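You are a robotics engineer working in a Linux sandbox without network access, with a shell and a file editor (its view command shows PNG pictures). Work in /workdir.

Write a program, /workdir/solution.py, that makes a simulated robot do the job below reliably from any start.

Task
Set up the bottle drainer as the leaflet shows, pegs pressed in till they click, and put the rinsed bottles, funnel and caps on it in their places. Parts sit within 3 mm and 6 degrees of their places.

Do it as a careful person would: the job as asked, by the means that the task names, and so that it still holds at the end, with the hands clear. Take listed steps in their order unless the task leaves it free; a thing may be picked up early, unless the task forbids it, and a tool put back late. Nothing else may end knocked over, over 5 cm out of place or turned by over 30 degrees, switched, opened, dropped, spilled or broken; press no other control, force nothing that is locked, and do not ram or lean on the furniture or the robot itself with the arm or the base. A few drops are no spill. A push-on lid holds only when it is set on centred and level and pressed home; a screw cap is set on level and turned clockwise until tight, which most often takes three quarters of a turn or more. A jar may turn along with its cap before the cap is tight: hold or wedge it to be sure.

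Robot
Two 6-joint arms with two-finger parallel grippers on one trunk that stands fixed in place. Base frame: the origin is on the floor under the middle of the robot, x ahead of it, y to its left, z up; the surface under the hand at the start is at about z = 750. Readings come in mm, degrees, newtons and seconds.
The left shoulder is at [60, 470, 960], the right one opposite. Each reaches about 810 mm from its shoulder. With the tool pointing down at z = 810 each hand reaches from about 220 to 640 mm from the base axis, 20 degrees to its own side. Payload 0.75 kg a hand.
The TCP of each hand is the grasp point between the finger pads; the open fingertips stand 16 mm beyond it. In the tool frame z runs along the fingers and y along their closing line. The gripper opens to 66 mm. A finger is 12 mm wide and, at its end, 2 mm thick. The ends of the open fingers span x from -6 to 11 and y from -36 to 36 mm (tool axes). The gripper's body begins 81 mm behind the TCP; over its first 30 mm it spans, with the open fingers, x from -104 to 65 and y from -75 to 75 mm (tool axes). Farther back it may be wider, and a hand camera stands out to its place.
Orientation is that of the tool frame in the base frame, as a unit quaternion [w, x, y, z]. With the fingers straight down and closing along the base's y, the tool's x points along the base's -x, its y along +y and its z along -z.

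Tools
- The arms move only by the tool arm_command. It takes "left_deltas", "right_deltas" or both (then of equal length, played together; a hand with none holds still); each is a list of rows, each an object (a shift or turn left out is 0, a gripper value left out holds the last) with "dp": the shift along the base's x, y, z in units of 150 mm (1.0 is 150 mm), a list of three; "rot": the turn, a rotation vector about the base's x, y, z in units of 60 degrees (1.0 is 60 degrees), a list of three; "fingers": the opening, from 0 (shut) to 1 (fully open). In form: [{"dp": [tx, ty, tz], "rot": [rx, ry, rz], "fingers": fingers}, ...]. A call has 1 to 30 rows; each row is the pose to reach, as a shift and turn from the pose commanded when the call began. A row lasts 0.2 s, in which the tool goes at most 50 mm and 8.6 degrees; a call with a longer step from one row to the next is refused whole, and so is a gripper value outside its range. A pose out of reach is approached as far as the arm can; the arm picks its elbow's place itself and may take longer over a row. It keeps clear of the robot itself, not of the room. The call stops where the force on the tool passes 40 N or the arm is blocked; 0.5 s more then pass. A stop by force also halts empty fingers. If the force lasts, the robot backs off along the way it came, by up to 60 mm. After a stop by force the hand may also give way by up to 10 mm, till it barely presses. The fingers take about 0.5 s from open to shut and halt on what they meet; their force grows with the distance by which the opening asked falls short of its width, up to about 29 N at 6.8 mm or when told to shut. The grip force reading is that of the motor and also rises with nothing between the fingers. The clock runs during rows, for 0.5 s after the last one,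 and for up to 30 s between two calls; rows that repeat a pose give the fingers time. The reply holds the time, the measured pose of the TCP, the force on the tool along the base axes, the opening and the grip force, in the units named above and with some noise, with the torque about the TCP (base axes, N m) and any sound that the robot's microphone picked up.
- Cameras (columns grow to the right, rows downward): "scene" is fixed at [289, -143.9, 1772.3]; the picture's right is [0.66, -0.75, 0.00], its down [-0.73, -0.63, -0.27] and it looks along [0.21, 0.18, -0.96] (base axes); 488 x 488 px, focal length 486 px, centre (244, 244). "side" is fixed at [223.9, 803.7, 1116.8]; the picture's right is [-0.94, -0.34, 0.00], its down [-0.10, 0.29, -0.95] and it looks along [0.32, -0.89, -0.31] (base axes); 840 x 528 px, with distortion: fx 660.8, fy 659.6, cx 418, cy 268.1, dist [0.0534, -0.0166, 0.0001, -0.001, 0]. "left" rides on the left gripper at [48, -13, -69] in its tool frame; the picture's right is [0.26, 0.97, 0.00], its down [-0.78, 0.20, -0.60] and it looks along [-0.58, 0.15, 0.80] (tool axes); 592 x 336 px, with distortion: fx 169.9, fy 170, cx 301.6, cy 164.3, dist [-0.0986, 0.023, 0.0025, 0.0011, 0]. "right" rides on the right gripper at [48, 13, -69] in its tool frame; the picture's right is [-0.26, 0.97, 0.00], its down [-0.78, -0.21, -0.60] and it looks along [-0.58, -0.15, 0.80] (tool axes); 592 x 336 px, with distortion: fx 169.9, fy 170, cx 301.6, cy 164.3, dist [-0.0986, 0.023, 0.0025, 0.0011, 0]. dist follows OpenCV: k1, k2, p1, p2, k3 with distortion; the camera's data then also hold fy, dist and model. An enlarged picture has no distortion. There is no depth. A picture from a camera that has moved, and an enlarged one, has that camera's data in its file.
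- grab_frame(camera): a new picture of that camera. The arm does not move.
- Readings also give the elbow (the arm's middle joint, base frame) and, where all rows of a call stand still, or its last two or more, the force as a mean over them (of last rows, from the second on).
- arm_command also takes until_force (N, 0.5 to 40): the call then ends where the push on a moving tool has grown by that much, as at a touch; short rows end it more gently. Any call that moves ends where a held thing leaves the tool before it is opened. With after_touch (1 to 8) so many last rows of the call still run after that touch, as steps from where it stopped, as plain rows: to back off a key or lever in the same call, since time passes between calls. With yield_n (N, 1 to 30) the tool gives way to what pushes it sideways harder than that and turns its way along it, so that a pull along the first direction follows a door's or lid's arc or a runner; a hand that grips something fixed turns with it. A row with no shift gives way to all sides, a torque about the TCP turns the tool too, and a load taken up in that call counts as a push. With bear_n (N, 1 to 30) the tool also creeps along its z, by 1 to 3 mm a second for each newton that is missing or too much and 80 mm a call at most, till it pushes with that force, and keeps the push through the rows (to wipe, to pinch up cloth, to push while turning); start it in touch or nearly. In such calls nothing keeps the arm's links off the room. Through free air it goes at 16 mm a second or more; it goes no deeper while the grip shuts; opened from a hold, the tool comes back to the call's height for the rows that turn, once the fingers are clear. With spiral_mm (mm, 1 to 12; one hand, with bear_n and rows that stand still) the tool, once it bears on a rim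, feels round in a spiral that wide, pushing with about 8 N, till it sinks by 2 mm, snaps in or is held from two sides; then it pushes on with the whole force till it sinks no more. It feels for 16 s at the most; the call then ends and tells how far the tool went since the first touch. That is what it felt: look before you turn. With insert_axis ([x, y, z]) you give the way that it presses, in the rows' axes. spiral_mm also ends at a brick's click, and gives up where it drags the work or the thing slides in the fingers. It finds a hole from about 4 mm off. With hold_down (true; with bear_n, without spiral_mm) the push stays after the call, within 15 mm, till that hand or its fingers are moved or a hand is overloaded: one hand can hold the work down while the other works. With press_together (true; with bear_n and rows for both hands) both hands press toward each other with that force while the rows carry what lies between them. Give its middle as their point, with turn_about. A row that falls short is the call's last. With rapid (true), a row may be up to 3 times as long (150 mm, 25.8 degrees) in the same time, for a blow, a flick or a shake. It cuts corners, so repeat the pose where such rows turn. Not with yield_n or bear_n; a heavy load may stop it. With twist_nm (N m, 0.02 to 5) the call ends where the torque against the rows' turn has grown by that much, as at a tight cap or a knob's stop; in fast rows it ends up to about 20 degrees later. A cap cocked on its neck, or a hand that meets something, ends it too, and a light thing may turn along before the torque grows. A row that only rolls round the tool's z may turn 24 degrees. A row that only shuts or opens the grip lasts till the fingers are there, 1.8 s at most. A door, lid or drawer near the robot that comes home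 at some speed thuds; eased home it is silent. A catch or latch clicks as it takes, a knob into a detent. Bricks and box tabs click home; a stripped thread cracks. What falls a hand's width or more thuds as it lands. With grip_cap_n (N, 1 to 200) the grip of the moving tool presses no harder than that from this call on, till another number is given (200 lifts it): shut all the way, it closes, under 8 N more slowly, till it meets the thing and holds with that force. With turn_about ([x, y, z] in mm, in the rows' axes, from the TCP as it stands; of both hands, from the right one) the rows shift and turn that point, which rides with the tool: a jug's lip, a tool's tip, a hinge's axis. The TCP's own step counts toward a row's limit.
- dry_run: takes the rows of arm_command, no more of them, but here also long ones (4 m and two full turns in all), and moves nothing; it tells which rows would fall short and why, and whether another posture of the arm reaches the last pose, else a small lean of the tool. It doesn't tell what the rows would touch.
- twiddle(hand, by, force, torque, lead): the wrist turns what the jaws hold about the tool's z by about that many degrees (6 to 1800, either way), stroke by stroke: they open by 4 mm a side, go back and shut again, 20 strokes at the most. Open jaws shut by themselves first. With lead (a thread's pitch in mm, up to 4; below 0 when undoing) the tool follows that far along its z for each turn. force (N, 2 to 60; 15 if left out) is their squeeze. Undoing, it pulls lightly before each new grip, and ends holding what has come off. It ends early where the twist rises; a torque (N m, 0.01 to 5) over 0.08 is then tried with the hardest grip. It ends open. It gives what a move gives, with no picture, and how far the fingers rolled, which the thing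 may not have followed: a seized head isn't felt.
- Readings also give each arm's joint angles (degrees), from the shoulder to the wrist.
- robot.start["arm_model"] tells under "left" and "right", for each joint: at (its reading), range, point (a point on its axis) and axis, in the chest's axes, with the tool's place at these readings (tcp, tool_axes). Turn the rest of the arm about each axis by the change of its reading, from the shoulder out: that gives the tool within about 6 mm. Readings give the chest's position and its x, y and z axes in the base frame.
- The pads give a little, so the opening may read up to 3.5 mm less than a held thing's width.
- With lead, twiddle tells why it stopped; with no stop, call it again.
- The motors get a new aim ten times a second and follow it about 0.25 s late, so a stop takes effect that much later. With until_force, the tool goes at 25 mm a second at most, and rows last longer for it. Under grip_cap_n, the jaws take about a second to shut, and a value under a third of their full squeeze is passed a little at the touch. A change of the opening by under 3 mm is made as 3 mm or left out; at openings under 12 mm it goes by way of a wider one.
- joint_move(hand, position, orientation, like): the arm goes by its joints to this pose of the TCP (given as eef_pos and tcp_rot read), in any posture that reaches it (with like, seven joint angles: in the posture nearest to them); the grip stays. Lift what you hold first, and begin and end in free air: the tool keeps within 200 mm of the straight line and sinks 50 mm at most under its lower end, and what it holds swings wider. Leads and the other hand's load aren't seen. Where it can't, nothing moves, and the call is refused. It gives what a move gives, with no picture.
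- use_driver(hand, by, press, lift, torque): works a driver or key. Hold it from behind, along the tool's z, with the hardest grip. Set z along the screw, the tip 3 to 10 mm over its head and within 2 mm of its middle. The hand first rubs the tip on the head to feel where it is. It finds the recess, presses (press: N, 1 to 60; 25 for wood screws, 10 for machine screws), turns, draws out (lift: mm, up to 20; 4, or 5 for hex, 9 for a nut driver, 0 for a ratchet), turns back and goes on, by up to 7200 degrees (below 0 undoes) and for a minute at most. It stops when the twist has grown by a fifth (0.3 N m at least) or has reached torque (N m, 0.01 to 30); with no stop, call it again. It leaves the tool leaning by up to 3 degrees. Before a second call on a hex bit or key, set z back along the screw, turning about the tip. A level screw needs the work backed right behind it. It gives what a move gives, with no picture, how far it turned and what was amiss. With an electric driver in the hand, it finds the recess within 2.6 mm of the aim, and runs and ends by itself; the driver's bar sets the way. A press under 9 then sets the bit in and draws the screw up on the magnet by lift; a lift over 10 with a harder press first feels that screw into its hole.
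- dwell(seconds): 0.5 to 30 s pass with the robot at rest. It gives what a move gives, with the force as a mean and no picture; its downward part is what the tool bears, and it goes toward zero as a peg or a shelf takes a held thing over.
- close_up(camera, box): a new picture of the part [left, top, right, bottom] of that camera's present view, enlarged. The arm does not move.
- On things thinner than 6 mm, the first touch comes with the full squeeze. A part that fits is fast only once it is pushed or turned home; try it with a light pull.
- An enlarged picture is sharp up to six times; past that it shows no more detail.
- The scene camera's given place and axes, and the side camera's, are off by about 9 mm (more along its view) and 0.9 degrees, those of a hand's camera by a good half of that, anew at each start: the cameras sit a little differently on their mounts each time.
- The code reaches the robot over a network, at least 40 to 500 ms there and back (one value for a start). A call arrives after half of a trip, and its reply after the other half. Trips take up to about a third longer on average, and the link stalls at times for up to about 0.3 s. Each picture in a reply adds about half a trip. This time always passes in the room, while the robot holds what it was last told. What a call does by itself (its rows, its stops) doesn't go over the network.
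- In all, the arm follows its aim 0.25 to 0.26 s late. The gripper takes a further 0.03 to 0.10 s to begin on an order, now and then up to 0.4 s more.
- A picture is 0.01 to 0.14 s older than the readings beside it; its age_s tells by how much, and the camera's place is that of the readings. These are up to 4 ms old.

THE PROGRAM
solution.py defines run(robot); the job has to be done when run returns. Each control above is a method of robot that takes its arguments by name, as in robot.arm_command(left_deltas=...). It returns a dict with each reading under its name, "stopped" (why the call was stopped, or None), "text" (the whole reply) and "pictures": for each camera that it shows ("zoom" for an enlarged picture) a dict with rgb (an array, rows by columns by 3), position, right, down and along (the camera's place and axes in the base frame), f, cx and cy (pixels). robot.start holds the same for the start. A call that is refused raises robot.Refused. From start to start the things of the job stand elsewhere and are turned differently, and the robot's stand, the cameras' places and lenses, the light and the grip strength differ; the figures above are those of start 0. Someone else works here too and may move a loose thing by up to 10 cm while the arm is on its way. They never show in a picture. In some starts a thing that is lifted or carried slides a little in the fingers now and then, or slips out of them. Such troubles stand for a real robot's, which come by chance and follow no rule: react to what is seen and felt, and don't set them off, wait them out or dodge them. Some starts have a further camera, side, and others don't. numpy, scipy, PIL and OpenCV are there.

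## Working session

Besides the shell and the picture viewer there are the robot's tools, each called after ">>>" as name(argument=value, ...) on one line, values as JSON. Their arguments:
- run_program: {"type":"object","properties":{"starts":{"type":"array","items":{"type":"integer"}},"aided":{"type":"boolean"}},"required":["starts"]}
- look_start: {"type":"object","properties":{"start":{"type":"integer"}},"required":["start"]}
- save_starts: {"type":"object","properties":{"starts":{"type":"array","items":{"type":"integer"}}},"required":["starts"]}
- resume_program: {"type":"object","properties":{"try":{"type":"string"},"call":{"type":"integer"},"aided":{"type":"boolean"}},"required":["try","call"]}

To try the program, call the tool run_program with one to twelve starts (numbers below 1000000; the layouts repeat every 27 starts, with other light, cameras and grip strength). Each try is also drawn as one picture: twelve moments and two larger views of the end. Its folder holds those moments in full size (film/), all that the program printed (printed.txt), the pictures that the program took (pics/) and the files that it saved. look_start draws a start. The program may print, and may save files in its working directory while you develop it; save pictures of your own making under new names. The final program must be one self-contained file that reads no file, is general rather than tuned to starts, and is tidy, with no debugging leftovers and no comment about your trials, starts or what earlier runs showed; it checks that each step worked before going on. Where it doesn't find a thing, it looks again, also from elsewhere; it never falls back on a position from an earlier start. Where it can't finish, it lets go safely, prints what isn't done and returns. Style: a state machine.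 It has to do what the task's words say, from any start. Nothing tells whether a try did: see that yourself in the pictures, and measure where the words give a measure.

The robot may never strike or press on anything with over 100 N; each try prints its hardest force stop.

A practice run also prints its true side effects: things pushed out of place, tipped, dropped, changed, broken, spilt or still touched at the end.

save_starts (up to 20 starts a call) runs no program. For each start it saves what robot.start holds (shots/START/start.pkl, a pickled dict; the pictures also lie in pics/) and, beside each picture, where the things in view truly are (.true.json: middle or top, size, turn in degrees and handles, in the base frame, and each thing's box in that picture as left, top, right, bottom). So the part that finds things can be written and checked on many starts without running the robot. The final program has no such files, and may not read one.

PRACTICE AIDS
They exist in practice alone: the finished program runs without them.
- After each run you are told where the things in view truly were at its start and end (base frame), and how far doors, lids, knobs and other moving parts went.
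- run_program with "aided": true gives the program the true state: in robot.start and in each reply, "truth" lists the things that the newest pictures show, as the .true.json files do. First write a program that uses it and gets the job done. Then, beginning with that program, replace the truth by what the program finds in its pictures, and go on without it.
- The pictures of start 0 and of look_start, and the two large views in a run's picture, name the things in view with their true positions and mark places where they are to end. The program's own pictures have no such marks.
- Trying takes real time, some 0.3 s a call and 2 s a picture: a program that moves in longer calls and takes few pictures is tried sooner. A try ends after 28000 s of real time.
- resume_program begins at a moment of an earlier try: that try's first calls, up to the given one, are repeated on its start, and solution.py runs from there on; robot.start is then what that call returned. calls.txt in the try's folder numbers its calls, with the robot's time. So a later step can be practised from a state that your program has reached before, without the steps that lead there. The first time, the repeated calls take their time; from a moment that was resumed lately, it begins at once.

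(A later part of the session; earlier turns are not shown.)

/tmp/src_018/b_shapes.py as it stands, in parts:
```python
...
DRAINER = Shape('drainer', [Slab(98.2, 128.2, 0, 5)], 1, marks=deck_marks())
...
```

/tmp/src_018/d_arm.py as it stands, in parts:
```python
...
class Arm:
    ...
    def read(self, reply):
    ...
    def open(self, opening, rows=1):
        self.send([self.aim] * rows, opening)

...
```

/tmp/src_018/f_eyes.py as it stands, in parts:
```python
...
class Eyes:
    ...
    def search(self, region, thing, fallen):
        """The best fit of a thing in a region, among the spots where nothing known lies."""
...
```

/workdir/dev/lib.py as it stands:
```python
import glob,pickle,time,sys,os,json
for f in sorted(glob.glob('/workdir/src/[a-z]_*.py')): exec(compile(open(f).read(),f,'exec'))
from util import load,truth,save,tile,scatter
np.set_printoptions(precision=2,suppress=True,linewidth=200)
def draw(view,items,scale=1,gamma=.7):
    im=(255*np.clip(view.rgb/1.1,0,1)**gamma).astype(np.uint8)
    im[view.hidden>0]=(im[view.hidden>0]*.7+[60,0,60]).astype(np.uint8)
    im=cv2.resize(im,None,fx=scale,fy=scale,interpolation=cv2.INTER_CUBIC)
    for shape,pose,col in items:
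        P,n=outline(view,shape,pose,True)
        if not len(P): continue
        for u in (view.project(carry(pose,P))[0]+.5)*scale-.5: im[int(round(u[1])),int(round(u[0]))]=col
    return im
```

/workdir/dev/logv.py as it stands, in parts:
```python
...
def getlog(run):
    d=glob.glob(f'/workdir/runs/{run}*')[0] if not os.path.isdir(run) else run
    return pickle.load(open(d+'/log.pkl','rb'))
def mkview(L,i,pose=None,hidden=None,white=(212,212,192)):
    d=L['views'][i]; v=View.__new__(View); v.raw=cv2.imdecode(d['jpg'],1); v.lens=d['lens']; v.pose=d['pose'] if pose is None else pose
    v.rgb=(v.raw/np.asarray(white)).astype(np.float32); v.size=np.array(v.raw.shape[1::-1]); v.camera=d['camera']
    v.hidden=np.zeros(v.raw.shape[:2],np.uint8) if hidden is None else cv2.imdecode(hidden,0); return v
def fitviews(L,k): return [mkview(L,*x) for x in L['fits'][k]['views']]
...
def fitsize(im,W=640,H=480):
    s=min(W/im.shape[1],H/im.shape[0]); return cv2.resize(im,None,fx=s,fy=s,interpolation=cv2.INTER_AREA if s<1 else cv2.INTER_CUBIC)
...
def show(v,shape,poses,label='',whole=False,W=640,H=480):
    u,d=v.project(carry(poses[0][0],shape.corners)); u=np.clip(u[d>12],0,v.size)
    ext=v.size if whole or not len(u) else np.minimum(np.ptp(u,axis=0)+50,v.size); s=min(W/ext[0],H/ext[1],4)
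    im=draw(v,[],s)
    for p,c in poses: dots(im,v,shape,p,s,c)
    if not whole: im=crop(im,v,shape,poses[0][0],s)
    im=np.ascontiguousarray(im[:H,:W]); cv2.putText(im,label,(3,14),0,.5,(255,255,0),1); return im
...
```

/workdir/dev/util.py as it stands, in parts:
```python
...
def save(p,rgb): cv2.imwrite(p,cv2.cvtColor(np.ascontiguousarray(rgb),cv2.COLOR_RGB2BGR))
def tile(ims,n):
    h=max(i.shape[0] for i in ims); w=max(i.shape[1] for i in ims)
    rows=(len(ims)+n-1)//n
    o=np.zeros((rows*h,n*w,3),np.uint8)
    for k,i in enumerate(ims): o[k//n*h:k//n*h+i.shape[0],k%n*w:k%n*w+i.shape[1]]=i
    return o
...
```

View /workdir/v/log.png

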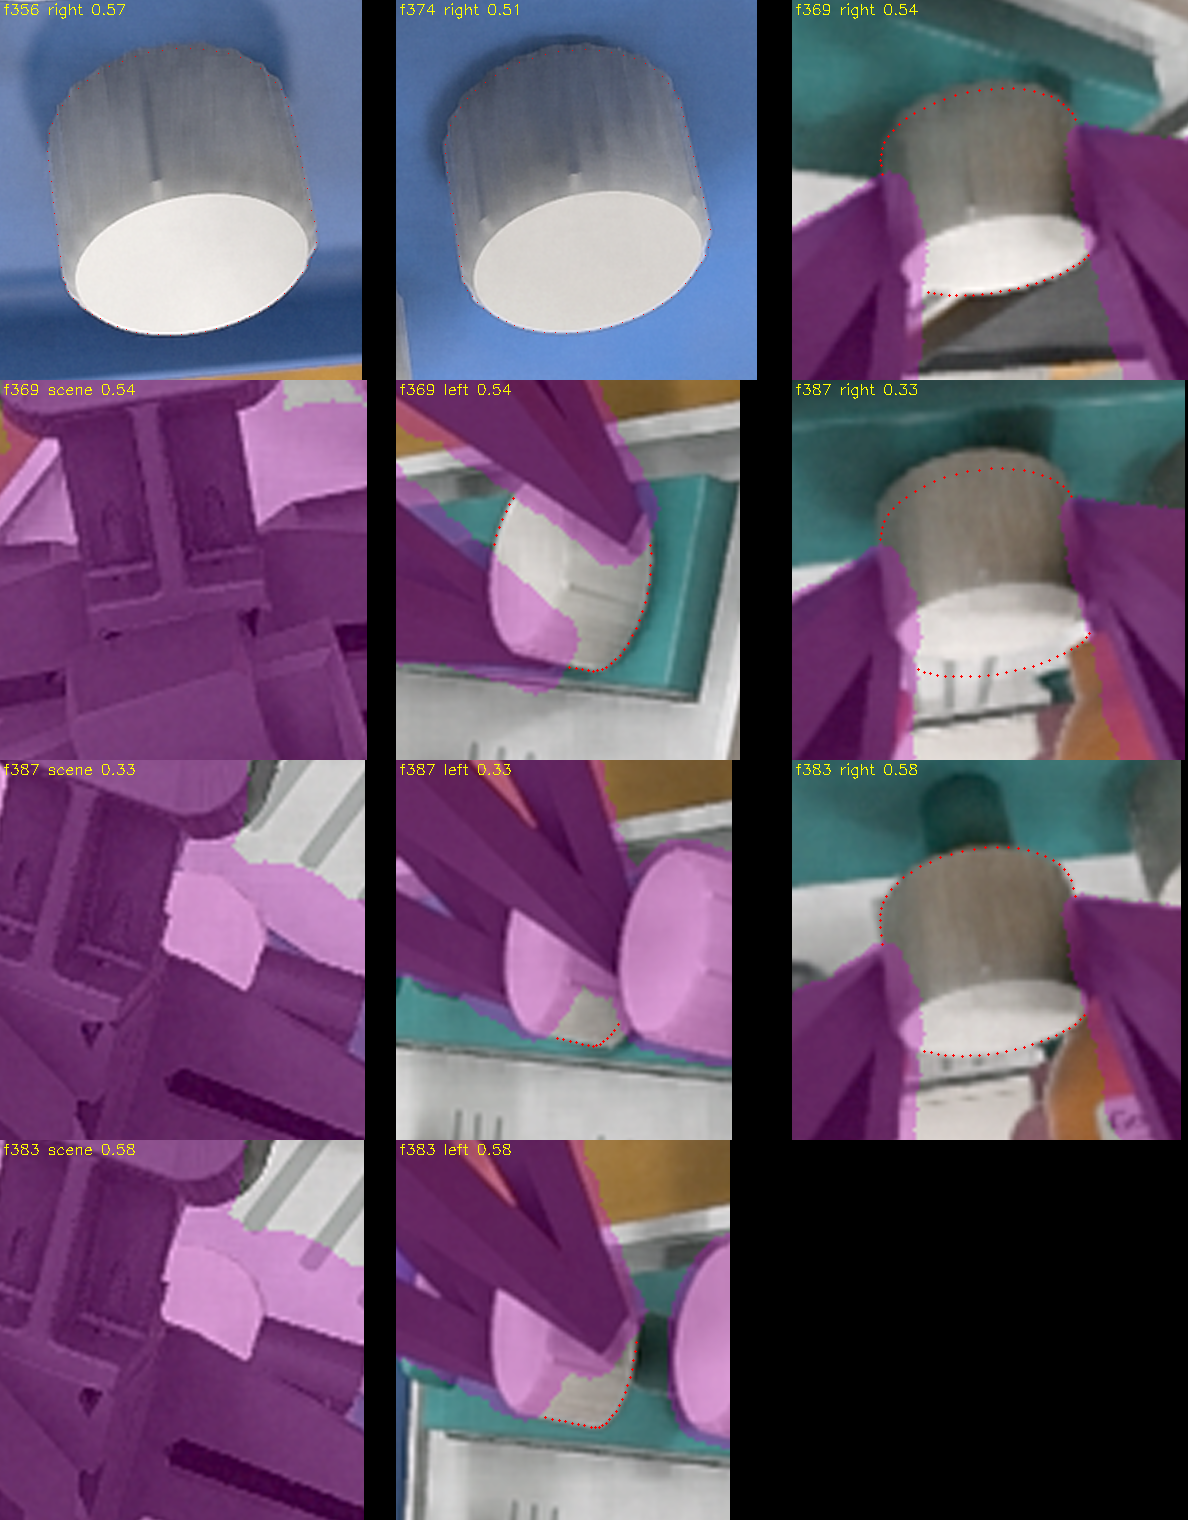

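```bash
cd /workdir/dev && cat > trb.py <<'EOF'
"""python trb.py RUNPREFIX pattern [n before]: the trace lines before each matching trouble (first per thing)"""
import sys,glob,re
n=int(sys.argv[3]) if len(sys.argv)>3 else 1
for d in sorted(glob.glob(f'/workdir/runs/{sys.argv[1]}*'),key=lambda d:int(d.split('start')[1])):
    L=[l for l in open(d+'/trace.txt').read().split('\n') if not re.search(r"'scene'\]|DRAINER|settle",l)]; seen=set()
    for i,l in enumerate(L):
        if 'TROUBLE' in l and re.search(sys.argv[2],l):
            k=l.split('TROUBLE')[1]
            if k in seen and '-a' not in sys.argv: continue
            seen.add(k); print('#',d.split('/')[-1]); print('\n'.join(x[:200] for x in L[i-n:i+1]))
EOF
python trb.py 018 "made out|not where" 1 | grep -v TROUBLE | paste - - | cut -c1-170 | grep -v CAP
```

```text
# 018_start0	[377 654]     fit#522 BIG_BOTTLE green ['left', 'right'] sup 0.47/215 [ 2.1  0.5 -0.2 -0.6  1.3 -1.3] [-2.8 -0.3 -0.4  0.  -0.1  0.1]
# 018_start1	[336 502]     fit#246 BIG_BOTTLE pink ['left', 'scene', 'right'] sup 0.29/310 [ 3.8  0.4 -1.5  0.5 -4.6  0.1] [-2.5  2.1 -5.4  0.  -0.1  0.1]
# 018_start3	[236 444]     fit#254 FUNNEL red ['right'] sup 0.47/186 [ 2.2  0.3 -7.4 -0.9 -0.2 -6.8] 
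# 018_start6	[254 440]     fit#230 FUNNEL red ['right'] sup 0.41/185 [ 0.5  0.4 -0.6 -3.   0.4 -0.2] 
# 018_start6	[482 736]     fit#1776 SMALL_BOTTLE purple ['left', 'right'] sup 0.49/240 [-2.9  0.2 -0.5 -0.1  2.1 -0.2] [ 1.1 -1.1  0.3  0.  -0.1  0.4]
# 018_start10	[288 486]     fit#231 SHORT_PEG grey ['right', 'scene', 'left'] sup 0.36/152 [ 6.5  0.1 -7.2 -1.  -1.2  4. ] [ 0.1 -0.  -0.1 -0.  -0.   0. ]
# 018_start10	[540 734]     fit#434 BIG_BOTTLE green ['right', 'scene', 'left'] sup 0.49/314 [-0.   0.2 -0.2  2.4 -0.6  0.5] [ 2.2 -2.5 -0.2  0.6 -0.5 -0. ]
# 018_start13	[375 566]     fit#260 SMALL_BOTTLE purple ['left', 'scene', 'right'] sup 0.46/277 [-0.1 -0.1 -0.1 -0.4  0.1  0. ] [ 0.6 -0.1 -0.2 -0.1 -0.  -0. ]
# 018_start13	[417 611]     fit#326 SMALL_BOTTLE purple ['left', 'scene', 'right'] sup 0.49/261 [ 0.1 -0.5 -0.8 -0.4 -0.2  2.3] [ 0.2  1.1  0.9 -0.1  0.1  0.2]
# 018_start13	[438 643]     fit#376 SMALL_BOTTLE purple ['left', 'scene', 'right'] sup 0.50/281 [ 0.4 -0.2 -1.4 -0.1  0.   0.4] [0.2 0.9 1.  0.  0.1 0. ]
# 018_start13	[463 673]     fit#430 SMALL_BOTTLE purple ['left', 'scene', 'right'] sup 0.48/284 [ 0.4 -0.2 -1.   0.2  0.1  0.2] [-0.3  0.5  1.   0.   0.   0.2]
# 018_start18	[175 323]     fit#182 SHORT_PEG grey ['right'] sup 0.10/126 [ 0.5  1.9 -2.9 -1.4 -0.8 -0.1] 
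```

```bash
cd /workdir/dev && cat > multi.py <<'EOF'
"""python multi.py RUN start:f12 start:F13 start:v4 ... -> v/log.png"""
from logv import *
run=sys.argv[1]; ims=[]; W,H=400,330
for a in [a for a in sys.argv[2:] if a[0]!='-']:
    s,a=a.split(':'); L=getlog(f'/workdir/runs/{run}_start{s}'); k=int(a[1:])
    if a[0] in 'fF':
        f=L['fits'][k]; sh=globals()[f['shape']]
        for j,v in enumerate(fitviews(L,k)):
            if '-n' in sys.argv and v.camera=='scene' and len(f['views'])>1: continue
            pose=(f['pose'] if j==0 else f['far'])@f['squeeze']
            ims.append(show(v,sh,[(pose,(255,0,0))]+([(f['guess'],(0,0,255))] if '-g' in sys.argv else []),f'{s}:{a} {v.camera} {f["support"]:.2f}',a[0]=='F',W,H))
    else:
        v=mkview(L,k); im=fitsize(draw(v,[]),W,H); cv2.putText(im,f'{s}:{a} n{L["views"][k]["n"]} {v.camera}',(3,14),0,.5,(255,255,0),1); ims.append(im)
save('/workdir/v/log.png',tile(ims,min(4,len(ims))))
EOF
python multi.py 018 0:f522 1:f246 3:f254 6:f230 6:f1776 10:f231 13:f260 -n
```

```text
(no output)
```

View /workdir/v/log.png

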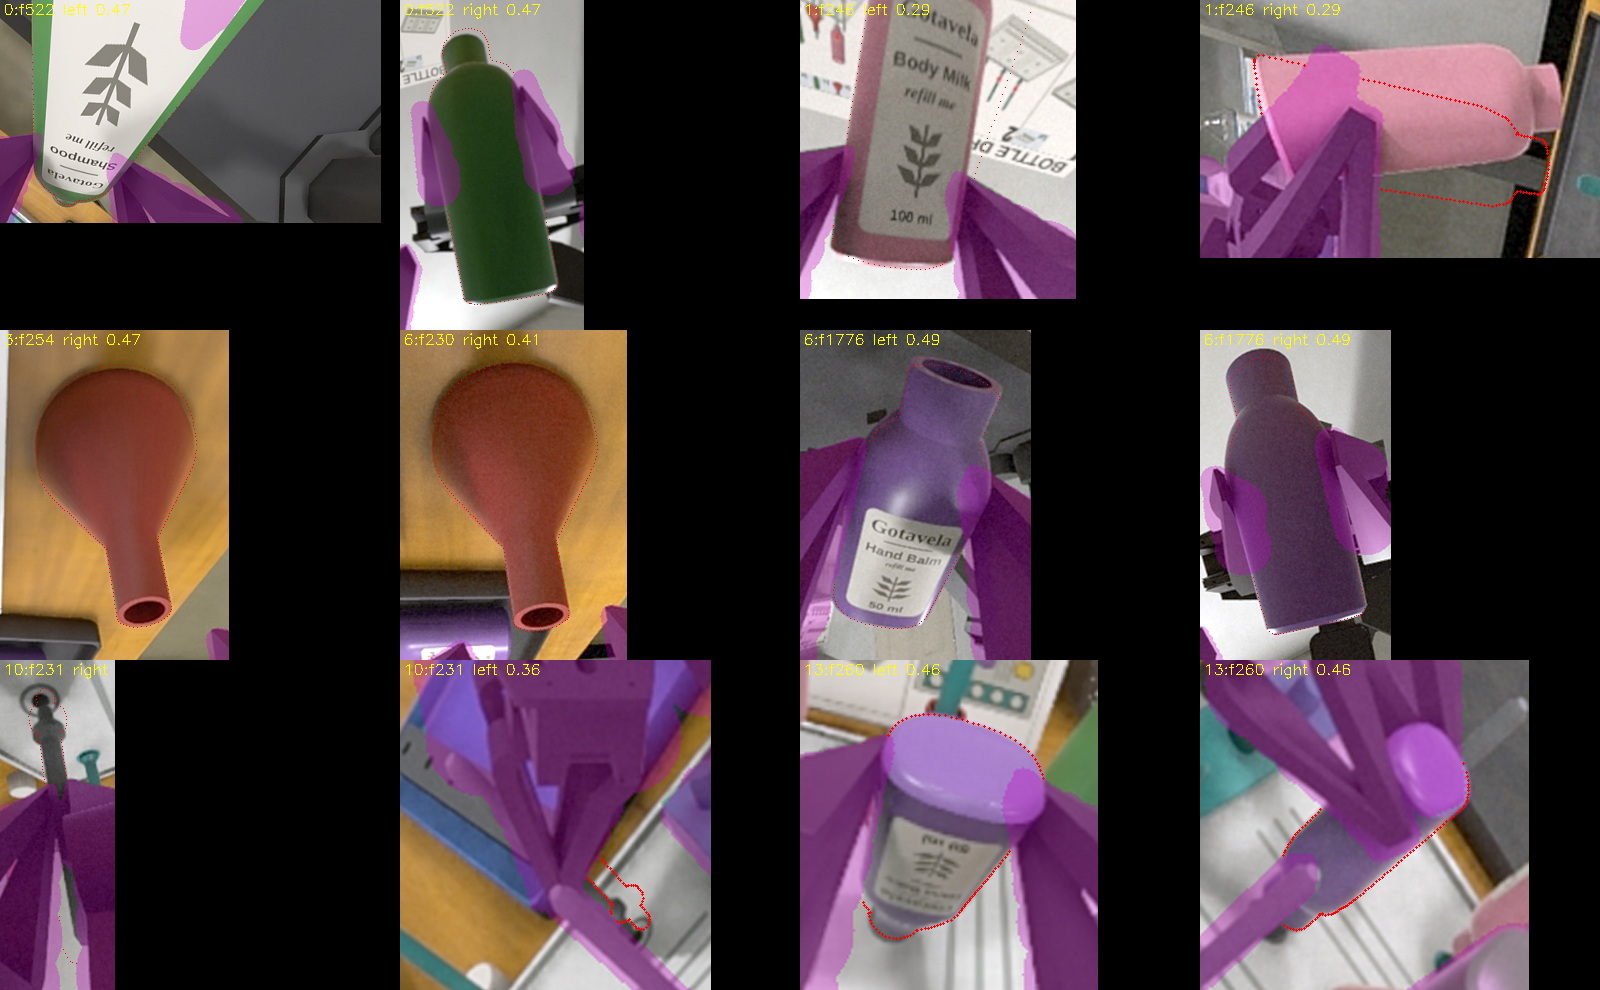

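```bash
cd /workdir/dev && for s in 0 1 3 4 8 10 13 15 18 19 2 6; do echo "# $s"; grep -v "'scene'\]\|DRAINER\|settle" ../runs/018_start$s/trace.txt | awk '/== align cap rail/{p=1} /== fetch left short/{p=0} p' | grep -B2 -A6 "== lay" | grep "measure\|push\|seat\|TROUBLE\|== lay" | sed 's/  */ /g; s/cpu.*//; s/bias.*//; s/TROUBLE.*/TROUBLE/' | cut -c1-130 | head -22; done
```

```text
# 0
[223 404] measure slide 0.2 offset [-0.1 0.2 15. ] top [0.1 0.1] turn [ 0.2 0.4 -0. ] 
[223 404] == lay cap rail right h28 tilt46 head1 roll0 
[224 408] push 2 offset [3.59 4.55 7.71] F [-2.0, -4.5, 8.9]
[225 412] push 2 offset [3.95 5.12 7.77] F [-0.9, -4.0, 7.7]
[226 416] push 2 offset [3.92 6.27 7.65] F [4.1, 4.3, 6.4]
[227 418] TROUBLE
[242 430] measure slide 0.5 offset [ 0. -0.1 10.4] top [0. 0.3] turn [-0.7 0.1 -0. ] 
[242 430] == lay cap rail right h29 tilt46 head-0 roll0 
[243 434] push 2 offset [-0.33 0.89 -0.57] F [-2.1, -3.6, 6.3]
[249 438] seat [ 0.32 0.93 0.21 -0.01 0.43 0.05] miss [1.1 0.44]
# 1
[124 214] measure slide 0.4 offset [-0.3 -0.2 12.2] top [-0.3 -0. ] turn [-0.3 0.1 -0.2] 
[124 214] == lay cap rail right h28 tilt15 head1 roll0 
[125 216] push 2 offset [0.16 1.43 3.54] F [-0.1, 0.5, 8.9]
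[126 220] push 2 offset [0.37 1.1 3.56] F [-0.1, 1.9, 8.9]
[127 224] push 2 offset [0.76 2.38 3.35] F [4.4, 12.5, 11.5]
[128 225] TROUBLE
[139 231] measure slide 0.1 offset [ 0.5 -0.3 14.4] top [ 0.5 -0.2] turn [-0.2 0.1 -0.2] 
[139 231] == lay cap rail right h31 tilt17 head0 roll0 
[140 234] push 2 offset [-0.27 0.1 -0.35] F [-4.6, -12.1, 5.1]
[146 238] seat [-0.4 0.42 0.16 0.14 1.05 0.06] miss [0.6 1.06]
# 3
[126 250] measure slide 0.3 offset [-0. -0.1 13.6] top [0.2 0. ] turn [-0.2 0.5 -0.2] 
[126 250] == lay cap rail right h28 tilt15 head1 roll0 
[127 253] push 2 offset [1.13 1.9 3.63] F [0.6, 4.3, 13.9]
[128 257] push 2 offset [1.18 2.24 3.62] F [-0.4, -1.0, 11.3]
[129 260] push 2 offset [0.99 2.3 3.65] F [2.0, 3.0, 9.3]
[130 262] TROUBLE
[141 268] measure slide 0.2 offset [ 0.3 0.4 14.3] top [0.2 0.3] turn [ 0.2 -0.2 0.1] 
[141 268] == lay cap rail right h28 tilt16 head0 roll0 
[142 271] push 2 offset [-0.73 -0.81 -0.1 ] F [-1.9, -6.3, 4.3]
[148 276] seat [-0.62 -0.72 -0.21 0.14 0.95 0.12] miss [0.98 0.97]
# 4
[179 304] measure slide 0.3 offset [ 0. -0.1 12.6] top [ 0. -0.2] turn [ 0.1 0.1 -0. ] 
[179 304] == lay cap rail right h28 tilt15 head0 roll0 
[180 307] push 2 offset [-0.01 1.18 3.65] F [-2.2, -5.3, 7.0]
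[181 310] push 2 offset [-0.19 1.13 3.34] F [4.8, 6.4, 10.7]
[182 314] push 2 offset [0.56 2.81 3.36] F [7.6, 11.2, 10.0]
[183 316] TROUBLE
[195 324] measure slide 0.5 offset [ 0.2 0.1 12.5] top [0.5 0.3] turn [-0.4 0.6 -0.3] 
[195 324] == lay cap rail right h27 tilt16 head0 roll0 
[196 327] push 2 offset [2.6 2.93 7.46] F [1.2, 3.7, 12.6]
[197 331] push 2 offset [2.58 4.43 7.37] F [2.8, 5.1, 11.6]
[198 335] push 2 offset [1.95 5.03 7.27] F [6.3, 12.6, 12.4]
[199 336] TROUBLE
[212 346] measure slide 0.8 offset [-0.3 0. 11.9] top [0.1 0.2] turn [-0.3 0.9 -0.1] 
[212 346] == lay cap rail right h28 tilt17 head-4 roll0 
[213 349] push 2 offset [0.55 0.45 4.12] F [-4.6, -6.7, 9.0]
[214 352] push 2 offset [-0.04 0.96 3.28] F [0.4, 2.3, 12.0]
[215 356] push 2 offset [0.15 0.93 3.15] F [1.8, 7.0, 12.9]
[216 358] TROUBLE
[233 371] measure slide 0.6 offset [-0.5 0.2 12.3] top [-0.5 0.5] turn [-0.6 -0.1 0.2] 
[233 371] == lay cap rail right h27 tilt17 head-1 roll0 
[234 374] push 2 offset [1.83 2.92 7.62] F [6.1, 10.2, 15.5]
[235 378] push 2 offset [2.01 2.99 7.49] F [3.9, 5.7, 13.0]
# 8
[117 221] measure slide 0.2 offset [ 0.2 0.4 14.1] top [0.2 0.4] turn [ 0. 0.1 -0.1] 
[117 221] == lay cap rail right h28 tilt15 head1 roll0 
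[118 225] push 2 offset [-0.35 1.48 3.21] F [-5.4, -12.9, 6.3]
[119 229] push 2 offset [-0.13 1.61 3.13] F [-1.3, -1.2, 10.1]
[120 233] push 2 offset [0.73 2.83 2.93] F [-2.7, -6.9, 8.9]
[121 234] TROUBLE
[152 261] measure slide 0.6 offset [ 0.3 -1.1 14.7] top [ 0.1 -1.1] turn [-0. -0.2 0.1] 
[152 261] == lay cap rail right h28 tilt16 head0 roll0 
[153 265] push 2 offset [ 0.15 -1.05 -0.1 ] F [-6.9, -14.4, 2.8]
[159 269] seat [-0.19 0.87 -0.07 0.02 0.84 -0.25] miss [0.9 0.88]
# 10
[169 301] measure slide 0.7 offset [-0.8 0.4 14.1] top [0.1 0.5] turn [ 0.1 1.9 -0.1] 
[169 301] == lay cap rail right h27 tilt0 head23 roll180 
[170 304] push 2 offset [-0.6 1.19 4.32] F [-2.4, -1.2, 14.6]
[171 308] push 2 offset [-0.54 1.31 4.14] F [0.5, 1.6, 16.9]
[172 312] push 2 offset [-0.93 1.27 4.05] F [-2.6, 0.2, 15.8]
[173 313] TROUBLE
[185 322] measure slide 1.6 offset [-0.5 -0.6 14.5] top [ 0. -0.4] turn [-0.2 1. -0.2] 
[185 322] == lay cap rail right h27 tilt4 head-2 roll180 
[186 325] push 2 offset [0.89 0.69 4.2 ] F [-1.9, -3.7, 14.0]
[187 329] push 2 offset [0.76 0.69 3.88] F [-2.2, -1.9, 14.2]
[188 333] push 2 offset [0.56 0.78 3.77] F [-0.4, 0.4, 13.8]
[189 334] TROUBLE
[204 344] measure slide 1.4 offset [-0.1 -0.1 13.6] top [ 0.5 -0.3] turn [ 0.4 1.1 -0.1] 
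[204 344] == lay cap rail right h28 tilt3 head-13 roll180 
[205 348] push 2 offset [1.9 0.03 1.12] F [3.0, 2.6, 12.1]
[211 352] seat [ 0.89 0.34 1.6 1.82 -0.35 179.84] miss [2.19 1.19]
# 13
[143 238] measure slide 0.3 offset [ 0.2 -0.1 11.7] top [ 0.2 -0.1] turn [-0.1 0.1 -0.1] 
[143 238] == lay cap rail right h28 tilt15 head1 roll0 
[144 240] push 2 offset [2.43 2.23 7.99] F [0.8, 2.9, 13.2]
[145 244] push 2 offset [2.43 2.53 7.97] F [2.3, 4.7, 11.4]
[146 247] push 2 offset [2.42 3.36 7.4 ] F [4.5, 9.7, 12.4]
[147 249] TROUBLE
[158 255] measure slide 0.3 offset [-0.5 -0.5 13. ] top [-0.4 -0.3] turn [-0.3 0.2 -0.3] 
[158 255] == lay cap rail right h28 tilt16 head1 roll0 
[159 258] push 2 offset [ 0.64 0.33 -0.3 ] F [3.4, 8.9, 11.2]
[165 262] seat [ 0.44 -0.3 -0.01 -0.07 0.57 -0.03] miss [0.77 0.57]
# 15
[175 297] measure slide 0.2 offset [-0.8 0.1 10.8] top [-0.4 0.3] turn [-0.5 0.8 0.2] 
[175 297] == lay cap rail right h28 tilt15 head0 roll0 
[176 300] push 2 offset [2.85 3.83 7.91] F [7.3, 8.1, 12.6]
[177 304] push 2 offset [2.19 3.97 7.72] F [-2.5, -3.6, 8.9]
[178 307] push 2 offset [1.71 4.48 7.6 ] F [0.2, -0.5, 10.5]
[179 309] TROUBLE
[199 323] measure slide 0.2 offset [ 0.4 -0.2 12.3] top [ 0.6 -0.1] turn [-0.3 0.5 0.2] 
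[199 323] == lay cap rail right h27 tilt16 head0 roll0 
[200 326] push 2 offset [2.29 1.49 7.39] F [-2.9, -3.2, 12.2]
[201 330] push 2 offset [2.7 1.78 7.47] F [-1.3, -2.1, 11.2]
[202 334] push 2 offset [2.56 2.56 7.36] F [3.2, 3.2, 11.9]
[203 335] TROUBLE
[221 347] measure slide 0.2 offset [-0.3 -0.1 13.2] top [ 0.3 -0.2] turn [0.1 1. 0.1] 
[221 347] == lay cap rail right h27 tilt15 head3 roll0 
[222 350] push 2 offset [3.41 2.35 7.18] F [4.0, 3.2, 12.6]
[223 354] push 2 offset [3.38 2.51 7.21] F [-0.1, -1.1, 9.9]
[224 358] push 2 offset [3.11 4.11 7. ] F [0.8, -0.6, 10.1]
[225 359] TROUBLE
[237 367] measure slide 0.3 offset [ 0.5 0.2 12.8] top [0.6 0.3] turn [-0.1 0.1 0.1] 
[237 367] == lay cap rail right h27 tilt14 head3 roll0 
[238 370] push 2 offset [1.86 1.97 7.99] F [0.3, 2.0, 13.1]
[239 374] push 2 offset [1.91 2.01 8.02] F [4.3, 3.7, 13.8]
# 18
[144 278] measure slide 1.6 offset [-2.4 -0.1 13.3] top [2.4 0.1] turn [-0.5 9.5 0.5] 
[144 278] == lay cap rail right h26 tilt0 head-108 roll0 
[145 280] push 2 offset [-2.58 0.13 13.2 ] F [-0.2, -3.6, 3.5]
[146 281] push 2 offset [-2.58 0.12 13.11] F [-1.0, -4.4, 3.0]
[147 282] push 2 offset [-2.68 0.1 13.12] F [-1.2, -3.6, 2.6]
[148 283] TROUBLE
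# 19
[152 275] measure slide 0.2 offset [-0.1 0.3 15.1] top [0.1 0.3] turn [-0.1 0.3 -0.1] 
[152 275] == lay cap rail right h29 tilt45 head-0 roll0 
[153 278] push 2 offset [-0.11 0.11 -0.72] F [1.9, 3.1, 6.3]
[159 282] seat [-0.4 0.57 -0.2 -0.06 0.15 0.12] miss [0.72 0.2 ]
# 2
[135 282] measure slide 0.4 offset [-0. 0.3 13.5] top [-0.2 0.3] turn [-0. -0.4 0.4] 
[135 282] == lay cap rail right h29 tilt35 head0 roll0 
[136 286] push 2 offset [0.19 0.66 0.05] F [-4.7, -15.4, 3.7]
[142 291] seat [-0.44 0.25 -0.51 0.01 0.09 -0.17] miss [0.72 0.2 ]
# 6
[152 267] measure slide 0.3 offset [-0.7 -0.2 14.9] top [-0.6 -0.2] turn [ 0.1 0.2 -0.1] 
[152 267] == lay cap rail right h28 tilt15 head0 roll0 
[153 269] push 2 offset [-0.66 -0.54 -0.5 ] F [-3.3, -6.7, 5.1]
[159 274] seat [-0.66 0.18 0.07 -0.03 0.67 -0.09] miss [0.68 0.67]
```

```bash
cd /workdir/dev && cat > an20.py <<'EOF'
import glob,re,sys
for d in sorted(glob.glob(f'/workdir/runs/{sys.argv[1]}*'),key=lambda d:int(d.split('start')[1])):
    L=open(d+'/trace.txt').read().split('\n')
    for i,l in enumerate(L):
        if '== press' in l:
            m=re.sub(r' +',' ',L[i-1]); rest=[]
            for x in L[i+1:]:
                if '==' in x: break
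                rest.append(x)
            ok=not any('TROUBLE' in x for x in rest); P=[re.sub(r' +',' ',x.split('push')[1].split('F')[0]).replace('offset ','') for x in rest if 'push' in x]
            if not ok or '-a' in sys.argv: print(d.split('start')[1],'OK' if ok else 'NO',l.split('press')[1].split('cpu')[0],m.split('offset')[1].split('top')[0],m.split('turn')[1].split('bias')[0],*P)
EOF
python an20.py 018; python an20.py 018 -a | grep OK | awk 'NR%3==0' | cut -c1-170
```

```text
0 NO  left long peg left h49 tilt52 head0 roll0   [ 0.5 -0.8 15.7]   [ 0.2 -0.2 -0. ]   3 [ 2.9 -2.23 11.39] 
0 NO  right long peg right h38 tilt45 head-0 roll0   [-0.4 0.2 13.8]   [-0.1 0.1 0.1]   3 [ 2.55 2.63 11.28] 
0 NO  right long peg right h39 tilt46 head1 roll0   [ 0. -0. 15.9]   [0. 0.3 0.1]   3 [ 2.72 2. 11.5 ] 
0 NO  right short peg right h36 tilt45 head-15 roll0   [-0.6 0.2 14.2]   [-0.2 -0.1 0.2]   3 [ 0.8 3.47 11.58] 
4 NO  left long peg right h48 tilt60 head75 roll0   [-0.4 -0.3 14.8]   [-0.2 0.1 0.2]   3 [ 2.83 3.07 10.24] 
4 NO  right long peg right h48 tilt45 head90 roll0   [-0.3 -0. 14.8]   [0.1 0.2 0.1]   3 [ 3.54 1.9 11.94] 
6 NO  middle long peg right h36 tilt45 head90 roll0   [ 0.2 0.4 18.1]   [-0. 0.1 -0.2]   3 [ 2.72 2.63 11.46] 
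6 NO  middle short peg right h36 tilt45 head-15 roll0   [-0.5 0.7 14.5]   [-0.1 0.1 0.2]   3 [ 3.29 2.57 11.65] 
8 NO  middle short peg right h37 tilt45 head0 roll0   [ 0.1 0.2 14. ]   [ 0.1 -0.7 -0.2]   3 [ 1.38 2.48 10.92] 
10 NO  left long peg right h36 tilt45 head-0 roll0   [ 0.2 0. 15.5]   [-0.2 0.1 -0. ]   3 [ 1.68 2.1 11.45] 
10 NO  right long peg right h49 tilt45 head105 roll0   [ 0.3 0.2 15.4]   [ 0.2 0.1 -0. ]   3 [ 3.18 2.03 11.75] 
15 NO  middle short peg right h35 tilt45 head-15 roll0   [ 0.3 -0.3 16.4]   [-0.3 -0. 0.1]   3 [ 2.49 2.66 11.8 ] 
0 OK  right long peg right h39 tilt47 head1 roll0   [ 0.1 -0.7 14.6]   [-0. -0.1 -0.1]   3 [-0.69 0.09 4.66]   12 [-2.92 -0.46 -1.26] 
0 OK  right short peg right h37 tilt45 head-15 roll0   [ 0.4 -0. 15.8]   [ 0.4 0.1 -0.2]   3 [0.95 0.65 5.98]   12 [ 0.18 0.65 -0.57] 
1 OK  right long peg right h36 tilt45 head-0 roll0   [ 0.7 -0.2 15.9]   [-0.1 0.2 0.1]   3 [1.09 0.01 5.83]   12 [-1.08 -1. -0.47] 
1 OK  right short peg right h37 tilt45 head-15 roll0   [-0.4 0.2 16.3]   [0. 0.1 0.3]   3 [ 1.35 -0.58 5.17]   12 [ 0.48 -0.92 -0.55] 
2 OK  right long peg right h36 tilt45 head-0 roll0   [-0.4 -0.1 15.1]   [-0.1 0. 0. ]   3 [1.4 0.08 6.9 ]   12 [-0.34 -1.41 -0.9 ] 
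2 OK  right short peg right h36 tilt45 head-15 roll0   [ 0.3 -0.4 15.4]   [-0.1 -0.1 0. ]   3 [-0.71 0.14 5.82]   12 [-2.04 -0.53 -0.19] 
3 OK  right long peg right h48 tilt45 head75 roll0   [ 0.1 0.4 17.7]   [-0.1 -0.1 0.2]   3 [0.91 2.1 5.53]   12 [-0.72 -0.36 -0.44] 
3 OK  right short peg right h36 tilt45 head90 roll0   [ 0.3 0.4 14.8]   [0.3 0. 0.1]   3 [1.12 2.53 5.88]   12 [1.44 1.64 3.08]   16 [ 1.08 -0.28 -1.26] 
4 OK  right long peg right h49 tilt46 head90 roll0   [ 0.6 -0.1 15.4]   [-0. 0. -0.]   3 [0.33 0.55 5.95]   12 [ 0.37 -1.46 -0.29] 
6 OK  right long peg right h47 tilt45 head90 roll0   [-0.4 0.4 15. ]   [ 0. -0. 0.1]   3 [-1.19 0.26 5.91]   12 [-1.63 -1.17 -0.33] 
6 OK  right short peg right h37 tilt45 head90 roll0   [ 0.4 0.5 16.5]   [0.4 0.1 0. ]   3 [1.27 1.34 5.67]   12 [ 1.13 -0.61 -0.65] 
8 OK  right long peg right h36 tilt45 head0 roll0   [ 0.6 0.1 18.7]   [0.1 0.2 0. ]   3 [0.75 0.26 5.53]   12 [-1.25 -0.24 -0.73] 
8 OK  right short peg right h48 tilt45 head-15 roll0   [ 0.2 0.3 15.8]   [0.3 0. 0. ]   3 [ 1.48 -0.19 5.39]   12 [-0.36 -1.06 -0.73] 
10 OK  right long peg right h50 tilt45 head105 roll0   [-0.3 -0.3 17.1]   [ 0.3 0.1 -0.2]   3 [ 0.63 -0.82 5.01]   12 [ 0.46 -1.11 -0.5 ] 
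10 OK  right short peg right h37 tilt45 head-15 roll0   [ 0.4 0.3 17.4]   [-0.4 -0.5 0.1]   3 [0.47 0.2 5.28]   12 [-1. -0.84 -0.2 ] 
13 OK  right long peg right h37 tilt45 head0 roll0   [ 0.1 -0.6 14.9]   [-0.4 0. 0.1]   3 [0.06 0.43 7.41]   12 [-1.88 -0.47 0.01] 
13 OK  right short peg right h37 tilt45 head-15 roll0   [ 0.4 -0.2 16.7]   [0.1 0.2 0.1]   3 [ 2.7 -0.06 5.37]   12 [ 2.07 0.58 -0.2 ] 
15 OK  right long peg right h37 tilt45 head75 roll0   [ 0.1 0.3 14.5]   [-0. 0.2 -0.2]   3 [0.07 0.31 7.67]   12 [-1.51 -1.03 -0.42] 
15 OK  right short peg right h35 tilt45 head90 roll0   [-0.2 -0.1 16.5]   [0.5 0.9 0.3]   3 [0.21 0.46 5.21]   12 [-0.57 -0.44 -0.16] 
18 OK  right long peg right h48 tilt45 head90 roll0   [ 0.3 -0.4 15.6]   [-0. 0.1 -0. ]   3 [1.48 1.55 5.98]   12 [ 0.33 0.68 -0.01] 
19 OK  right long peg right h38 tilt45 head60 roll0   [-0.1 0.1 15.5]   [ 0. -0. 0.1]   3 [-0.15 0.59 5.63]   12 [-2.2 -0.75 -0.56] 
19 OK  right short peg right h36 tilt45 head90 roll0   [ 0.3 -0.2 17. ]   [ 0. -0.1 0.2]   3 [0.61 0.9 5.61]   12 [-0.92 -0.51 -0.42] 
```

```bash
cd /workdir/dev && cat lib.py util.py fake.py | head -70; python - <<'EOF'
from logv import *
L=getlog('018_start3'); print(L['views'][-1]['truth'])
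EOF
ls ../runs/018_start3; cat ../runs/018_start3/printed.txt | head
```

```text
import glob,pickle,time,sys,os,json
for f in sorted(glob.glob('/workdir/src/[a-z]_*.py')): exec(compile(open(f).read(),f,'exec'))
from util import load,truth,save,tile,scatter
np.set_printoptions(precision=2,suppress=True,linewidth=200)
def draw(view,items,scale=1,gamma=.7):
    im=(255*np.clip(view.rgb/1.1,0,1)**gamma).astype(np.uint8)
    im[view.hidden>0]=(im[view.hidden>0]*.7+[60,0,60]).astype(np.uint8)
    im=cv2.resize(im,None,fx=scale,fy=scale,interpolation=cv2.INTER_CUBIC)
    for shape,pose,col in items:
        P,n=outline(view,shape,pose,True)
        if not len(P): continue
        for u in (view.project(carry(pose,P))[0]+.5)*scale-.5: im[int(round(u[1])),int(round(u[0]))]=col
    return im
import pickle, json, numpy as np, cv2, glob, os
def load(s): return pickle.load(open(f'/workdir/shots/{s}/start.pkl','rb'))
def truth(s):
    out=[]
    for f in sorted(glob.glob(f'/workdir/shots/{s}/pics/*.true.json')):
        for t in json.load(open(f))['things']:
            if not any(o['name']==t['name'] and o['centre']==t['centre'] for o in out): out.append(t)
    return out
def save(p,rgb): cv2.imwrite(p,cv2.cvtColor(np.ascontiguousarray(rgb),cv2.COLOR_RGB2BGR))
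def tile(ims,n):
    h=max(i.shape[0] for i in ims); w=max(i.shape[1] for i in ims)
    rows=(len(ims)+n-1)//n
    o=np.zeros((rows*h,n*w,3),np.uint8)
    for k,i in enumerate(ims): o[k//n*h:k//n*h+i.shape[0],k%n*w:k%n*w+i.shape[1]]=i
    return o
def scatter(series,title='',W=480,H=230,xl=None,yl=None,lines=False):
    """series: list of (x,y,colour,filled)"""
    im=np.full((H,W,3),255,np.uint8); X=np.concatenate([s[0] for s in series]); Y=np.concatenate([s[1] for s in series])
    if not len(X): return im
    xl=xl or (X.min()-1e-3,X.max()+1e-3); yl=yl or (Y.min()-1e-3,Y.max()+1e-3)
    px=lambda x:int(40+(x-xl[0])/(xl[1]-xl[0])*(W-50)); py=lambda y:int(H-18-(y-yl[0])/(yl[1]-yl[0])*(H-34))
    def ticks(l):
        s=10**np.floor(np.log10((l[1]-l[0])/3)); s*=[1,2,5][int(np.searchsorted([2,4.5],(l[1]-l[0])/3/s))]; return np.arange(np.ceil(l[0]/s)*s,l[1],s)
    for t in ticks(xl): cv2.line(im,(px(t),14),(px(t),H-18),(220,)*3); cv2.putText(im,'%g'%round(t,4),(px(t)-10,H-4),0,.38,(0,0,0))
    for t in ticks(yl): cv2.line(im,(40,py(t)),(W-10,py(t)),(220,)*3); cv2.putText(im,'%g'%round(t,4),(2,py(t)+4),0,.38,(0,0,0))
    for x,y,c,f in series:
        for a,b in zip(x,y): cv2.circle(im,(px(a),py(b)),2,c,-1 if f else 1)
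        if lines: cv2.polylines(im,[np.array([(px(a),py(b)) for a,b in zip(x,y)],np.int32)],False,c)
    cv2.putText(im,title,(45,11),0,.42,(0,0,0)); return im
from lib import *
class FakeRobot:
    def __init__(s,st): s.start=st
def truth_pose(t):
    n=t['name']; c=np.array(t['centre'],float); a=t['yaw']+90
    if n=='bottle drainer': return shift(c[0],c[1],DECK)@spin(Z,a)
    if 'bottle' in n:
        L=121 if('pink' in n or 'green' in n) else 85
        return shift(c)@spin(Z,a)@spin(Y,-90)@shift(0,0,-L/2)
    h={'cap rail':14.5,'rinsed cap':9,'small funnel':33,'long peg':60}[n]
    return shift(c-[0,0,h])@spin(Z,a)
def fill(room,tr):
    g=lambda n:[truth_pose(t) for t in tr if t['name']==n]
    room.deck=g('bottle drainer')[0]; rail=g('cap rail')[0]; caps=sorted(g('rinsed cap'),key=lambda p:-p[1,3]); H=level(rail,770)@shift(62,0,0); k=0
    for t in room.things:
        if t.shape.kind=='peg': t.pose=H@shift(0,100-40*k,0); k+=1
        elif t.shape.kind=='rail': t.pose=rail
        elif t.shape.kind=='cap': t.pose=caps.pop(0) if caps else None
        elif t.shape.kind=='funnel': t.pose=g('small funnel')[0]
        else: t.pose=(g('rinsed '+t.name)+[None])[0]
    room.add_tray(PARTS_TRAY,rail@shift(-14,0,0)); room.trays+=[s.placed(H) for s in HOLDER.solids]
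    f=g('small funnel')[0]; room.add_tray(BOTTLE_TRAY,f@shift(-78,75,0)); room.add_backdrop()
[{'name': 'bottle drainer', 'centre': [447.0, -89.0, 762.0], 'size': [256.0, 196.0, 25.0], 'yaw': -87.0, 'tilt': 0, 'foot_top_z': [750.0, 775.0]}, {'name': 'cap rail', 'centre': [377.0, -93.0, 776.0], 'size': [220.0, 34.0, 29.0], 'yaw': -87.0, 'tilt': 0, 'foot_top_z': [762.0, 791.0]}, {'name': 'rinsed pink bottle', 'centre': [500.0, -4.0, 845.0], 'size': [48.0, 34.0, 121.0], 'yaw': 91.0, 'tilt': 180, 'foot_top_z': [784.0, 905.0]}, {'name': 'rinsed cap', 'centre': [508.0, -346.0, 759.0], 'size': [30.0, 30.0, 18.0], 'yaw': 63.0, 'tilt': 0, 'foot_top_z': [750.0, 768.0]}, {'name': 'rinsed green bottle', 'centre': [510.0, -166.0, 845.0], 'size': [48.0, 34.0, 121.0], 'yaw': -86.0, 'tilt': 177, 'foot_top_z': [783.0, 906.0]}, {'name': 'rinsed cap', 'centre': [329.0, -345.0, 763.0], 'size': [30.0, 30.0, 18.0], 'yaw': -90.0, 'tilt': 0, 'foot_top_z': [754.0, 772.0]}, {'name': 'rinsed orange bottle', 'centre': [435.0, -8.0, 826.0], 'size': [40.0, 31.0, 85.0], 'yaw': 92.0, 'tilt': 180, 'foot_top_z': [784.0, 869.0]}, {'name': 'rinsed cap', 'centre': [328.0, -393.0, 763.0], 'size': [30.0, 30.0, 18.0], 'yaw': -90.0, 'tilt': 0, 'foot_top_z': [754.0, 772.0]}, {'name': 'rinsed purple bottle', 'centre': [440.0, -90.0, 826.0], 'size': [40.0, 31.0, 85.0], 'yaw': -88.0, 'tilt': 180, 'foot_top_z': [784.0, 869.0]}, {'name': 'rinsed cap', 'centre': [284.0, -240.0, 759.0], 'size': [30.0, 30.0, 18.0], 'yaw': 44.0, 'tilt': 0, 'foot_top_z': [750.0, 768.0]}, {'name': 'rinsed yellow bottle', 'centre': [444.0, -171.0, 827.0], 'size': [40.0, 31.0, 85.0], 'yaw': -88.0, 'tilt': 180, 'foot_top_z': [784.0, 869.0]}, {'name': 'rinsed cap', 'centre': [328.0, -489.0, 763.0], 'size': [30.0, 30.0, 18.0], 'yaw': -90.0, 'tilt':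 0, 'foot_top_z': [754.0, 772.0]}, {'name': 'small funnel', 'centre': [302.0, -40.0, 783.0], 'size': [57.0, 57.0, 66.0], 'yaw': 132.0, 'tilt': 0, 'foot_top_z': [750.0, 816.0]}, {'name': 'long peg', 'centre': [500.0, -4.0, 830.0], 'size': [16.0, 16.0, 144.0], 'yaw': 33.0, 'tilt': 1, 'foot_top_z': [758.0, 902.0]}, {'name': 'long peg', 'centre': [505.0, -86.0, 830.0], 'size': [16.0, 16.0, 144.0], 'yaw': 49.0, 'tilt': 0, 'foot_top_z': [758.0, 902.0]}, {'name': 'long peg', 'centre': [510.0, -166.0, 830.0], 'size': [16.0, 16.0, 144.0], 'yaw': 46.0, 'tilt': 2, 'foot_top_z': [758.0, 902.0]}]
calls.txt
film
film.png
log.pkl
pics
printed.txt
solution.py
trace.txt
SUMMARY done 11/18; 130 lay cap rail: the cap rail did not go down into its trough | 236 fetch funnel: the funnel is not where it was | 249 fetch funnel: the funnel is not to be seen | 262 fetch funnel: the funnel is not to be seen | 272 fetch funnel: the funnel is not to be seen | 279 fetch funnel: the funnel is not to be seen | 286 fetch funnel: the funnel is not to be seen | 293 fetch funnel: the funnel is not to be seen | 300 fetch funnel: the funnel is not to be seen | 363 redo green bottle [4.83 2.36] | 382 redo green bottle [4.56 1.72] | 399 redo green bottle [4.7  1.79] | 419 redo green bottle [4.53 2.41] | 436 redo green bottle [4.49 2.48] | 453 redo green bottle [4.02 1.75] | 472 redo green bottle [4.2 2.3] | 488 redo green bottle [4.41 2.29] | 686 fetch cap 1: the cap 1 is not where it was | 701 fetch cap 1: the cap 1 is not where it was | 713 fetch cap 1: the cap 1 is not where it was | 725 fetch cap 1: the cap 1 is not where it was
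```

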